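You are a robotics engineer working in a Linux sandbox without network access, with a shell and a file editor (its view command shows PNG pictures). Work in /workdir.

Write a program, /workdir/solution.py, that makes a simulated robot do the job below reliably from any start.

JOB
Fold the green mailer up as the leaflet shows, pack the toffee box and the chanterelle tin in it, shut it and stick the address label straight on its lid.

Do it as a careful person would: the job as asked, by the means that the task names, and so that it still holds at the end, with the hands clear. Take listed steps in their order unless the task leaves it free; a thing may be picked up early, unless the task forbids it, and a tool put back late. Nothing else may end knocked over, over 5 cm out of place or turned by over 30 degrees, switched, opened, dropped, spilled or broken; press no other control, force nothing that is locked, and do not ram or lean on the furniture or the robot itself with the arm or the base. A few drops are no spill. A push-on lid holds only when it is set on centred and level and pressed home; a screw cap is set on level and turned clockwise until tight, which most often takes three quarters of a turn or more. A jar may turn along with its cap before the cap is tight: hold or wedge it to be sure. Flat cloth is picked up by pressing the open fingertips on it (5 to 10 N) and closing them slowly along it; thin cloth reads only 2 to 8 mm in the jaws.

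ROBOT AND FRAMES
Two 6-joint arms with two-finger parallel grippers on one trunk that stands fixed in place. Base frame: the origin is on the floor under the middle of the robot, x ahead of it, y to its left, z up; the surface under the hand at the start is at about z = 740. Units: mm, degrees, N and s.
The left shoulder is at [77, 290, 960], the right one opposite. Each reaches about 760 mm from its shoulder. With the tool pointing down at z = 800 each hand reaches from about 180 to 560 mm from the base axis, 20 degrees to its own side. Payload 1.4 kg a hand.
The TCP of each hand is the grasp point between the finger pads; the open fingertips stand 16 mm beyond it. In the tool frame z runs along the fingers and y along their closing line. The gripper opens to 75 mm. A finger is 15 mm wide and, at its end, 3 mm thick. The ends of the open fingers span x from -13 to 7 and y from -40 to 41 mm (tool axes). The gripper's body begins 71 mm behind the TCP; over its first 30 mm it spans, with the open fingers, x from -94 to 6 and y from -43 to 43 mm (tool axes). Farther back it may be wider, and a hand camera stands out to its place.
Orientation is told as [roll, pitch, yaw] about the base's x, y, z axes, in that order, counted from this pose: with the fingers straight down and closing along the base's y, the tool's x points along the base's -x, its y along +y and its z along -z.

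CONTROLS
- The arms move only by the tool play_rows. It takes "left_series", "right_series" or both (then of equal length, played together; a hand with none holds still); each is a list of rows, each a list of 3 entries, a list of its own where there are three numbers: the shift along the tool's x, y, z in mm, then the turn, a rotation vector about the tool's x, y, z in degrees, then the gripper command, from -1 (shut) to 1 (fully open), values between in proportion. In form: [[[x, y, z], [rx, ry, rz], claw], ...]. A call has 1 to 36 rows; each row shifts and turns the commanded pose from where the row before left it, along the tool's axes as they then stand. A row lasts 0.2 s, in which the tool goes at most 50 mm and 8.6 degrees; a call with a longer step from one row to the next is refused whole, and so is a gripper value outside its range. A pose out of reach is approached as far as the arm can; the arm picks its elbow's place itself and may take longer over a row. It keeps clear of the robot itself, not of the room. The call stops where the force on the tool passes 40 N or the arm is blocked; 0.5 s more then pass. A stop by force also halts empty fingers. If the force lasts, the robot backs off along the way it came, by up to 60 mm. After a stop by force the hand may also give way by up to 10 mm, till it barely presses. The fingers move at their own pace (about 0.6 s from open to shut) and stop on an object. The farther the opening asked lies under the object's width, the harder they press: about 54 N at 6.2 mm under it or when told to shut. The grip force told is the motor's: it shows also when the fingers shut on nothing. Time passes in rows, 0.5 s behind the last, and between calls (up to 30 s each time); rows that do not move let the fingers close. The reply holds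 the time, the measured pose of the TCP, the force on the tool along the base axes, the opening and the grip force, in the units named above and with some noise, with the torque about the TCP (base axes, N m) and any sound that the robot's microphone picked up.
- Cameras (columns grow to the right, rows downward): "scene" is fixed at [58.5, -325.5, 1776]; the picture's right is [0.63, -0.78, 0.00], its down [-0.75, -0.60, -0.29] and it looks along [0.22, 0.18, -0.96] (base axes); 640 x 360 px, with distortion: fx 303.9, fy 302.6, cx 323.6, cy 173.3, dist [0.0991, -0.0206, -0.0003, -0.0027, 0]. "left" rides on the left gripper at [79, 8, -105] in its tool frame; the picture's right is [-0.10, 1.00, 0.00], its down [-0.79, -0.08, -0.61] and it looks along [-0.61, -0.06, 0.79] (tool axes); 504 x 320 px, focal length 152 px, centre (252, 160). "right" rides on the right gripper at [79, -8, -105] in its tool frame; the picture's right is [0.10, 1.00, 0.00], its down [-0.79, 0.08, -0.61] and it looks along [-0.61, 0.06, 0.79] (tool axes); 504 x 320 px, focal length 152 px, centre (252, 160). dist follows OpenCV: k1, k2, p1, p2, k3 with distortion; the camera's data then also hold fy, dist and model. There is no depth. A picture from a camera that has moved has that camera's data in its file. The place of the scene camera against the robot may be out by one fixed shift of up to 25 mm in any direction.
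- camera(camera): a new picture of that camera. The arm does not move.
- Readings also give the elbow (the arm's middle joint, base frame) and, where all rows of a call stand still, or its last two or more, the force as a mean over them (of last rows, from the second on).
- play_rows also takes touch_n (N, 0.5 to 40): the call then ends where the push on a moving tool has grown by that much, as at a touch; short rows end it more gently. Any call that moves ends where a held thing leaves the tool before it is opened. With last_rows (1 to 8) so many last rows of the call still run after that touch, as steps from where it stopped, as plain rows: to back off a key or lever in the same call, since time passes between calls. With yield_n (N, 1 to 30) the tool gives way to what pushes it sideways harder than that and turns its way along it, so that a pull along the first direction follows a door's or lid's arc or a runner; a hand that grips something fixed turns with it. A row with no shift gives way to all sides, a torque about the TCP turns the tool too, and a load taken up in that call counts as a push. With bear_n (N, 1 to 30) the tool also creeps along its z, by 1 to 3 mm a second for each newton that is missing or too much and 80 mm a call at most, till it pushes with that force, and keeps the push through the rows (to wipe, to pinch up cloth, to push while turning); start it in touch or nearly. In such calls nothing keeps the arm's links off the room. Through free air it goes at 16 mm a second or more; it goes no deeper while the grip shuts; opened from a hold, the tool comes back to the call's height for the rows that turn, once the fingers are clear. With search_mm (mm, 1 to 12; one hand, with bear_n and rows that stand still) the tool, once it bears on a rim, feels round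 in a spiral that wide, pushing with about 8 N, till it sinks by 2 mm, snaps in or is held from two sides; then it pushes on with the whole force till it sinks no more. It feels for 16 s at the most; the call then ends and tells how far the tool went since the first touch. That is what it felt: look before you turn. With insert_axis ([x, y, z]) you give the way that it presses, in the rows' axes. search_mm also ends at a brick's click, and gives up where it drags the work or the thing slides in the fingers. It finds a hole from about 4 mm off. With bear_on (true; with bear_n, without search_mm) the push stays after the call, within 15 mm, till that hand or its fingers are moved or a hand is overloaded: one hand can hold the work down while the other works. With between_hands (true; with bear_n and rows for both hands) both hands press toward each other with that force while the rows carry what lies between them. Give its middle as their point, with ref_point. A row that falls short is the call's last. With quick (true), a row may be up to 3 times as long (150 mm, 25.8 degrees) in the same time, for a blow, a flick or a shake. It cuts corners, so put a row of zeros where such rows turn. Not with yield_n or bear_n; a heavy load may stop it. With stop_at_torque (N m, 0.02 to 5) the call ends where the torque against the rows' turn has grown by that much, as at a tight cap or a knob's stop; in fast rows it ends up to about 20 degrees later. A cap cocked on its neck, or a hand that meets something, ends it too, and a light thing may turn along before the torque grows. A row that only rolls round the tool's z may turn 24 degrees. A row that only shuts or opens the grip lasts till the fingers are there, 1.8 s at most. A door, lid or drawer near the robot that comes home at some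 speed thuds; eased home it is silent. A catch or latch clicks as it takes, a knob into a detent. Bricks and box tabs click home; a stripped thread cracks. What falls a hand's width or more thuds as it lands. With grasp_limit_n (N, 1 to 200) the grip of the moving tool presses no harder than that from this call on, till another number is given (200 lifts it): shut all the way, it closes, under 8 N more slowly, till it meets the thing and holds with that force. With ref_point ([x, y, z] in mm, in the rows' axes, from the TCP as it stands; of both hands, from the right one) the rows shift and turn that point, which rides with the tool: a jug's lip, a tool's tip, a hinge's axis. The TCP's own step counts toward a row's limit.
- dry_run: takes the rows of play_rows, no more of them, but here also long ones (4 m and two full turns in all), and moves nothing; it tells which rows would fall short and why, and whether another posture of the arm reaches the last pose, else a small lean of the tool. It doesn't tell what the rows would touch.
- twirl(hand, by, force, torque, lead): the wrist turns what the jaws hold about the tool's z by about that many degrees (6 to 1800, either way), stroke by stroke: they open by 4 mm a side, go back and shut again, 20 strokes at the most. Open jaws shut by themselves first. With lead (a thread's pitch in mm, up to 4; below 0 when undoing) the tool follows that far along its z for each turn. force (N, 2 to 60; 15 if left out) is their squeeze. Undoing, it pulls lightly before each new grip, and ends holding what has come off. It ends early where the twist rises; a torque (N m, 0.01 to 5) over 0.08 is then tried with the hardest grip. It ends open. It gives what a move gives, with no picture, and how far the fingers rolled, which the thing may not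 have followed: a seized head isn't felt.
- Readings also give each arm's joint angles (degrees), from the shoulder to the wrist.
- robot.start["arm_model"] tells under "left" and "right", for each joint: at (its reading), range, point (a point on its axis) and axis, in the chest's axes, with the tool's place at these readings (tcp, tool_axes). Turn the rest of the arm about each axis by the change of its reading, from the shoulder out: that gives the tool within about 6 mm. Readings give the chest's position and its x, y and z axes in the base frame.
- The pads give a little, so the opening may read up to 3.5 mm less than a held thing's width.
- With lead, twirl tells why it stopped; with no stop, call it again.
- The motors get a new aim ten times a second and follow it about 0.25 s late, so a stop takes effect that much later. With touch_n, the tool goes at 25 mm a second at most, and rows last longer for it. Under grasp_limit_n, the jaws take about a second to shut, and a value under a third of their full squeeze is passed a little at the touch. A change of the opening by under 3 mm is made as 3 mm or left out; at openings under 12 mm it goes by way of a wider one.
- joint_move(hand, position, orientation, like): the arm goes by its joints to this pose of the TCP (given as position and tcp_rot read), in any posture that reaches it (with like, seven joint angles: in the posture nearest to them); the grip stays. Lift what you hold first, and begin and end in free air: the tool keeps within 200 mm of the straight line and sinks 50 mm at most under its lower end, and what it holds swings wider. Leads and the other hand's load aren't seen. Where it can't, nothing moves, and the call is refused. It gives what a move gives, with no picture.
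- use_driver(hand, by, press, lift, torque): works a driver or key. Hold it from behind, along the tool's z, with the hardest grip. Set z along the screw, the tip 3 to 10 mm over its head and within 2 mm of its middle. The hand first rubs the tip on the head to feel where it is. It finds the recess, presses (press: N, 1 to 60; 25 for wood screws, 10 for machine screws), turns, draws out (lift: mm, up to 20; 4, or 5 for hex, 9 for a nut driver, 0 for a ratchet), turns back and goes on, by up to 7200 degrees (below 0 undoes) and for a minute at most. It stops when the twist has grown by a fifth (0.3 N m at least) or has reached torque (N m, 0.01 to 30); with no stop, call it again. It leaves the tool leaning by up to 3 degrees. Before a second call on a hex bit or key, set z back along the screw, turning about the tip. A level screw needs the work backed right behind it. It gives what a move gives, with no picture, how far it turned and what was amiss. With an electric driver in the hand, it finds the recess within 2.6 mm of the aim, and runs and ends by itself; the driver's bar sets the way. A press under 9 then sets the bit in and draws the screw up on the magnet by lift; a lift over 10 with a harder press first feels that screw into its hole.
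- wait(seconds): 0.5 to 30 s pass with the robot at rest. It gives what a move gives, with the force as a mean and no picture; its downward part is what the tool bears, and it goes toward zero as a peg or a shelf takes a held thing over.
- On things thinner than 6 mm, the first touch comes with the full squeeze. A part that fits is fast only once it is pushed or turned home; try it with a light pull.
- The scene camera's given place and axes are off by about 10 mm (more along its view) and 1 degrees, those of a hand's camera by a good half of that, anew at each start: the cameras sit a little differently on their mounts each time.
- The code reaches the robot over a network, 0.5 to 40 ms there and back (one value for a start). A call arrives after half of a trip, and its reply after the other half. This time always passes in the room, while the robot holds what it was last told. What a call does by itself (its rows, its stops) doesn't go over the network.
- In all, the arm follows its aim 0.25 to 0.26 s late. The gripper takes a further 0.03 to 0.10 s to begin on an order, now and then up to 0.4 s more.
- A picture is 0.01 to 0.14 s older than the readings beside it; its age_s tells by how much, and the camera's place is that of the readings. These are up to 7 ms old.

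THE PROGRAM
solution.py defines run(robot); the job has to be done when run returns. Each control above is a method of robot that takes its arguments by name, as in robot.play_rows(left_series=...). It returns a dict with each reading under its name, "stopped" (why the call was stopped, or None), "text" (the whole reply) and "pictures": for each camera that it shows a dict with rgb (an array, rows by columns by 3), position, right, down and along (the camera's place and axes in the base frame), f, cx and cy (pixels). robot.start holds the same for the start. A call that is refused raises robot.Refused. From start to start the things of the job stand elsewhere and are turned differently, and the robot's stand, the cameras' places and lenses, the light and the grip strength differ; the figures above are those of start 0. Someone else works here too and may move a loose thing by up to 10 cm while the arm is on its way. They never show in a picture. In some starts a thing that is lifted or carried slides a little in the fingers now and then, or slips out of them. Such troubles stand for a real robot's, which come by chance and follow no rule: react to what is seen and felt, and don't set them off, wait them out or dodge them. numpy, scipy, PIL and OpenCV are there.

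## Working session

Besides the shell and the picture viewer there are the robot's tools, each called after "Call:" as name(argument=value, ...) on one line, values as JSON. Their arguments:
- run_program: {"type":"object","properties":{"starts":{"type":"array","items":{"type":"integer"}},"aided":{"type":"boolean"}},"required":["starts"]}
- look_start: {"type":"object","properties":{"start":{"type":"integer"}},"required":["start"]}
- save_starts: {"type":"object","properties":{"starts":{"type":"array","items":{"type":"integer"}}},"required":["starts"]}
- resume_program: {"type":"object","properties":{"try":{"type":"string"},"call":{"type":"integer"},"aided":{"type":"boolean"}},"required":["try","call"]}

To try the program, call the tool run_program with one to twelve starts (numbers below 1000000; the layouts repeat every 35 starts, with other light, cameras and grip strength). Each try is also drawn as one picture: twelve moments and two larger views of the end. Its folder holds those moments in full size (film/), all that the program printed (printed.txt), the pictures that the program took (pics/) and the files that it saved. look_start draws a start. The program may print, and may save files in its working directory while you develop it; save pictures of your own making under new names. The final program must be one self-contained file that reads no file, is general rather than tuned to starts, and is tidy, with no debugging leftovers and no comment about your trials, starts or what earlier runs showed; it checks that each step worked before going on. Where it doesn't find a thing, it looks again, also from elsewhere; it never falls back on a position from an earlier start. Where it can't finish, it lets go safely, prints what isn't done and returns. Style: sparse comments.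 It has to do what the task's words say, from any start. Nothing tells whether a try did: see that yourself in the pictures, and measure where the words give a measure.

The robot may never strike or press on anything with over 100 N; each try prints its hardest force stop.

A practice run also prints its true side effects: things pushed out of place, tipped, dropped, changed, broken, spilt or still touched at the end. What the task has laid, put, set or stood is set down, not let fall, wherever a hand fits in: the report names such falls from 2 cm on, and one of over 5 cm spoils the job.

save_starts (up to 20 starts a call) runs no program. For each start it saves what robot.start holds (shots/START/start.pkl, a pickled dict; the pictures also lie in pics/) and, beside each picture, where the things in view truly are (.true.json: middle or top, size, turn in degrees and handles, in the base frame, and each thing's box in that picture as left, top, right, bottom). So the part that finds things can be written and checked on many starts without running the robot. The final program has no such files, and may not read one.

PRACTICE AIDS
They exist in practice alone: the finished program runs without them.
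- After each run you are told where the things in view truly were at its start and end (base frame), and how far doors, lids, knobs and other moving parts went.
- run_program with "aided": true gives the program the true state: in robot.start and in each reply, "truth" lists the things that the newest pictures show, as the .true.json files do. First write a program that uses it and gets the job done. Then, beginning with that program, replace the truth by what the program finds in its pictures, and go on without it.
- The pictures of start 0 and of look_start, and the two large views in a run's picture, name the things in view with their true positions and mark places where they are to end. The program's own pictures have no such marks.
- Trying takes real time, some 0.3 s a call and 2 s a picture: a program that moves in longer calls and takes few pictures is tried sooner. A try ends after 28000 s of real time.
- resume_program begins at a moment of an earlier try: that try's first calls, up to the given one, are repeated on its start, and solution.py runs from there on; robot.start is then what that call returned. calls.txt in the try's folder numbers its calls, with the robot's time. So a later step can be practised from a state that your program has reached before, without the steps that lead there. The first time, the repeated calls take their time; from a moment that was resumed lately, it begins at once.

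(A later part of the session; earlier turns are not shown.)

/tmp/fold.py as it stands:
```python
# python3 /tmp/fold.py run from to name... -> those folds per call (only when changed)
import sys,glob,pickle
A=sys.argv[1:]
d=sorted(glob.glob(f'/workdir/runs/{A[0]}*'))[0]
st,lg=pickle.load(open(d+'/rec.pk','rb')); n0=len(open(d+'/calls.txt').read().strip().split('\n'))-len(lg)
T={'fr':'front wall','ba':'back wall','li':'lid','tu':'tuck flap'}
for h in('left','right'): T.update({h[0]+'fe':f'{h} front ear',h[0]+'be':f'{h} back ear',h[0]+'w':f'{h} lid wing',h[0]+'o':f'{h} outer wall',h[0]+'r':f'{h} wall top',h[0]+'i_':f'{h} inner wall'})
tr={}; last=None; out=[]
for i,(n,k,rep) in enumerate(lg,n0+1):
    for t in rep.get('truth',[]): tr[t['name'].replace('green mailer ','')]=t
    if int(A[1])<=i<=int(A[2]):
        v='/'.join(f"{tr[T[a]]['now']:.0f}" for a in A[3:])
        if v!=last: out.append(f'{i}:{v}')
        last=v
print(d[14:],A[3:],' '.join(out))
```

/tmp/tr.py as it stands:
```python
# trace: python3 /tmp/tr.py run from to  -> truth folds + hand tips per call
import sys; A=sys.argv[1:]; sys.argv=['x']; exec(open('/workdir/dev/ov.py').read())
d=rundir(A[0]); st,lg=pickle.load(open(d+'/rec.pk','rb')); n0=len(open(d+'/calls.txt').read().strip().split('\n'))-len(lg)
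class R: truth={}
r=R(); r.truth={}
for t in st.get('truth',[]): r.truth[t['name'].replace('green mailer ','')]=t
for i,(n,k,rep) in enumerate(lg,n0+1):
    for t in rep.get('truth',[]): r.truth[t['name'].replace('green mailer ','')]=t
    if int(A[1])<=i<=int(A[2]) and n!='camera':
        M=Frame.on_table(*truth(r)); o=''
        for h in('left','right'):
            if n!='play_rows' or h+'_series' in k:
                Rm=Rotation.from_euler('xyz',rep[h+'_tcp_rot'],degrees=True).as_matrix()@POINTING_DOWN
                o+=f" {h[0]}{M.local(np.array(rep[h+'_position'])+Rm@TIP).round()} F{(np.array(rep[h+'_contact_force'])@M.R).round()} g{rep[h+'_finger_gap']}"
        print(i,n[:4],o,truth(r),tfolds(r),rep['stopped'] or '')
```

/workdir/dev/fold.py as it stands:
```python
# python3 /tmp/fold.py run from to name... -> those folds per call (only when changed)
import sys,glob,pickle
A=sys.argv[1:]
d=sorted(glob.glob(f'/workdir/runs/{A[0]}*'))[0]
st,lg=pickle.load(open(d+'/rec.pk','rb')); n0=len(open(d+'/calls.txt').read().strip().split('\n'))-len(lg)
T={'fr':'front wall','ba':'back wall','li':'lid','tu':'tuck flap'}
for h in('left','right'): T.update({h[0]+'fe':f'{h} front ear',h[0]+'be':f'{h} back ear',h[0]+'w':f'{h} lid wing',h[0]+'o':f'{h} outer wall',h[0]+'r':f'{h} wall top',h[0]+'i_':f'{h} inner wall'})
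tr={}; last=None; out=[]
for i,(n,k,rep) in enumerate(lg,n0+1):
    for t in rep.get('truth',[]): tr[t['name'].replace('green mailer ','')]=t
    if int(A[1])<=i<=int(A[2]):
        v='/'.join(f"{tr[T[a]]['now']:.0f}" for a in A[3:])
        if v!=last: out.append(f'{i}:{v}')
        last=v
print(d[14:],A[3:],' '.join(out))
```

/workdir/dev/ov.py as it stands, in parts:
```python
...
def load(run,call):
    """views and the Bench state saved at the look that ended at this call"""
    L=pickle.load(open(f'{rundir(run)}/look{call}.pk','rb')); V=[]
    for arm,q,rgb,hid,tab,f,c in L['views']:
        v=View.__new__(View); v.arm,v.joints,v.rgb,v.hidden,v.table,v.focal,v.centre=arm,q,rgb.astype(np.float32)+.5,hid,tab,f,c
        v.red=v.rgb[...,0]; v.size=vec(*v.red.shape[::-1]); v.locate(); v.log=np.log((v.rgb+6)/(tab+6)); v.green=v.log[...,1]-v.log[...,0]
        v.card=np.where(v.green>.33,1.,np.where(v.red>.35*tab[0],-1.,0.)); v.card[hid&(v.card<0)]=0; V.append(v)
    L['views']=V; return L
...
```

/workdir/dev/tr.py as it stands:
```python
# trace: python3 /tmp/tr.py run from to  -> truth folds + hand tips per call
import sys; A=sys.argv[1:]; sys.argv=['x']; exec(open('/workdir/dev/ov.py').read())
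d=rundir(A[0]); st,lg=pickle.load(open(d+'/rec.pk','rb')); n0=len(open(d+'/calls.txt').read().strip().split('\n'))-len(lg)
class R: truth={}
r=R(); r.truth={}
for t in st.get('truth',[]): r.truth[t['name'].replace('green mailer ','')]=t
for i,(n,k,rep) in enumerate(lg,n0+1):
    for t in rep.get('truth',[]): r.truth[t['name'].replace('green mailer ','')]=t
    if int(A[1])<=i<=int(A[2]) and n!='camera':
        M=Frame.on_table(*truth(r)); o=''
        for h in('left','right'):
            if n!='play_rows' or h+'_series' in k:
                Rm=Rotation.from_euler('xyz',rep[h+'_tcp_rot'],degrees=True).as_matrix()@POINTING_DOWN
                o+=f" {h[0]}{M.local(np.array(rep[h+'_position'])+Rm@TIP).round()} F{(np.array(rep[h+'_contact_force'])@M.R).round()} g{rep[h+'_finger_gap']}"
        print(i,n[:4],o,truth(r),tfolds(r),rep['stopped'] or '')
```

```bash
cd /workdir; python3 /tmp/tr.py 083_start33 268 280 | sed 's/lfe90 lbe90//; s/lo90 lr84 li96 rfe90 rbe90//; s/ro90.*//' | cut -c1-170; for r in 075 079 080; do echo $r; sed -n '/== 11/,/## 11/p' runs/${r}_start10/log.txt | grep -a "^ \[.* off\|##\|  >" | cut -c1-150; done; python3 /tmp/fold.py 079 0 400 ba li tu lw rw fr;  python3 /tmp/fold.py 083 200 400 ba li tu lw rw fr
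```

```text
269 play  r[  95. -132.  177.] F[-4.  0. -1.] g0.0 [388. -98. -11.] fr90 ba91 li9 tu70  lw103  rw99 
270 play  l[-60.  -2.  38.] F[-2.  1.  3.] g0.0 [388. -98. -11.] fr90 ba91 li9 tu70  lw103  rw99 
271 play  r[  8.  -2. 111.] F[ 2. -0.  7.] g0.0 [388. -98. -11.] fr90 ba91 li50 tu69  lw103  rw99 
272 play  l[-50.  13. 102.] F[-6.  2.  1.] g0.0 [ 395. -102.  -18.] fr90 ba91 li58 tu97  lw103  rw99 
273 play  r[-16.  -5.  88.] F[0. 0. 4.] g0.0 [ 397. -102.  -18.] fr90 ba91 li75 tu70  lw103  rw99 
274 play  l[-119.   83.  122.] F[ 2. -2. -3.] g0.0 [ 397. -102.  -18.] fr90 ba91 li76 tu70  lw103  rw99 
275 play  r[-36.  -7.  72.] F[-1. -1. 12.] g0.0 [ 397. -102.  -18.] fr91 ba91 li86 tu51  lw103  rw99 
276 wait  l[-120.   83.  122.] F[ 0. -1. -1.] g0.0 r[-36.  -7.  71.] F[ 0. -0. 11.] g0.0 [ 397. -102.  -18.] fr91 ba91 li87 tu46  lw103  rw99 
277 play  r[-41.  -5. 133.] F[-1.  1. -2.] g0.0 [ 397. -102.  -18.] fr91 ba91 li54 tu57  lw103  rw99 
278 play  r[ -29. -213.  170.] F[-2.  0. -1.] g74.6 [ 400. -107.  -17.] fr91 ba91 li54 tu57  lw103  rw99 
075
 [246] r  off [-1.3 -3.4  1.3] F [-2.  0. -3.] felt [ 2. -1.  1.] gap 0.0
 [248] r  off [-0.5 -3.4  1.2] F [-2.  0. -4.] felt [1. 0. 4.] gap 0.0
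 [250] r  off [ 1.2 -9.4 -9.5] F [ -0.   0. -12.] felt [ 1. -0.  7.] gap 0.0
079
 [246] r  off [-2.1 -2.6  2.6] F [-2.  0. -3.] felt [ 2. -2.  4.] gap 0.0
 [250] l  off [-0.1  2.2 -2.7] F [ 0. -0. -1.] felt [-2.  0.  4.] gap 0.0
 [251] l  off [-0.5  2.8 -2.7] F [ 1. -0. -1.] felt [-1. -1.  2.] gap 0.0
 [252] l  off [ 0.   2.7 -2.1] F [ 2. -0. -1.] felt [-2.  1.  1.] gap 0.0
 [253] l  off [ 0.5  2.5 -1.8] F [ 3. -0. -1.] felt [-1.  0. -0.] gap 0.0
 [254] l  off [ 2.5  2.5 -0.3] F [ 3. -0. -1.] felt [-4.  2.  2.] gap 0.0
 [256] r  off [-5.3 -3.9 -2.2] F [-2.  0. -4.] felt [ 3. -1.  2.] gap 0.0
 [257] r  off [-2.7 -4.   0.2] F [-2.  0. -5.] felt [ 1. -0.  4.] gap 0.0
 [258] r  off [-1.1 -3.5 -0.5] F [-1.  0. -5.] felt [2. 0. 5.] gap 0.0
 [260] r  off [  0.4 -11.   -9.5] F [ -0.   0. -12.] felt [-1.  0.  8.] gap 0.0
080Traceback (most recent call last):
  File "/tmp/fold.py", line 12, in <module>
    v='/'.join(f"{tr[T[a]]['now']:.0f}" for a in A[3:])
  File "/tmp/fold.py", line 12, in <genexpr>
    v='/'.join(f"{tr[T[a]]['now']:.0f}" for a in A[3:])
                  ~~^^^^^^
KeyError: 'back wall'
Traceback (most recent call last):
  File "/tmp/fold.py", line 12, in <module>
    v='/'.join(f"{tr[T[a]]['now']:.0f}" for a in A[3:])
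  File "/tmp/fold.py", line 12, in <genexpr>
    v='/'.join(f"{tr[T[a]]['now']:.0f}" for a in A[3:])
                  ~~^^^^^^
KeyError: 'tuck flap'
```

```bash
cd /workdir; ls runs/083_start33/film; python3 - <<'E'
import pickle,cv2,numpy as np
st,lg=pickle.load(open('/workdir/runs/083_start33/rec.pk','rb'))
ims=[]
for i in (279,280):
    n,k,r=lg[i-168]; ims.append(list(r['pictures'].values())[0]['rgb'][:,:,::-1])
cv2.imwrite('/tmp/a.png',np.hstack(ims))
print([t for t in lg[-1][2]['truth'] if 'lid' in t['name']][:2])
E
```

```text
00_0s.png
01_37s.png
02_63s.png
03_92s.png
04_122s.png
05_159s.png
06_212s.png
07_273s.png
08_341s.png
09_428s.png
10_536s.png
11_635s.png
[{'name': 'green mailer left lid wing', 'centre': [420.0, -33.0, 817.0], 'handles': [[398.0, -31.0, 806.0]], 'moves': 'turns', 'axis': [-0.78, 0.24, 0.58], 'pivot': [435.0, -32.0, 833.0], 'now': 102.9, 'shut_open': [90.0, 0.0]}, {'name': 'green mailer right lid wing', 'centre': [375.0, -181.0, 817.0], 'handles': [[355.0, -172.0, 806.0]], 'moves': 'turns', 'axis': [0.78, -0.24, -0.58], 'pivot': [388.0, -189.0, 833.0], 'now': 99.3, 'shut_open': [90.0, 0.0]}]
```

View /tmp/a.png

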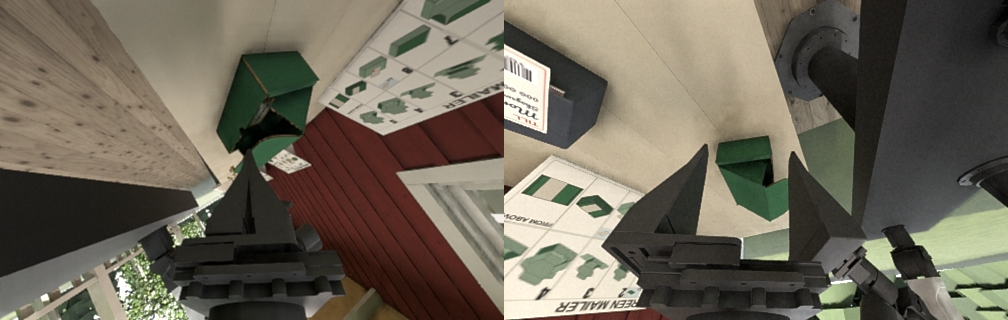

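```bash
cd /workdir; ls; wc -l src/*.py; cat solution.py
```

```text
dev
main.py
pics
runs
shots
solution.py
src
start0
  370 src/a_base.py
  406 src/b_vision.py
  277 src/c_moves.py
  130 src/d_plan.py
  268 src/e_bench.py
  438 src/f_job.py
 1889 total
exec(open('/workdir/dev/harness.py').read())
main.ATTEMPTS=2
def run(robot): auto(robot,99,[(81,7,33)])
```

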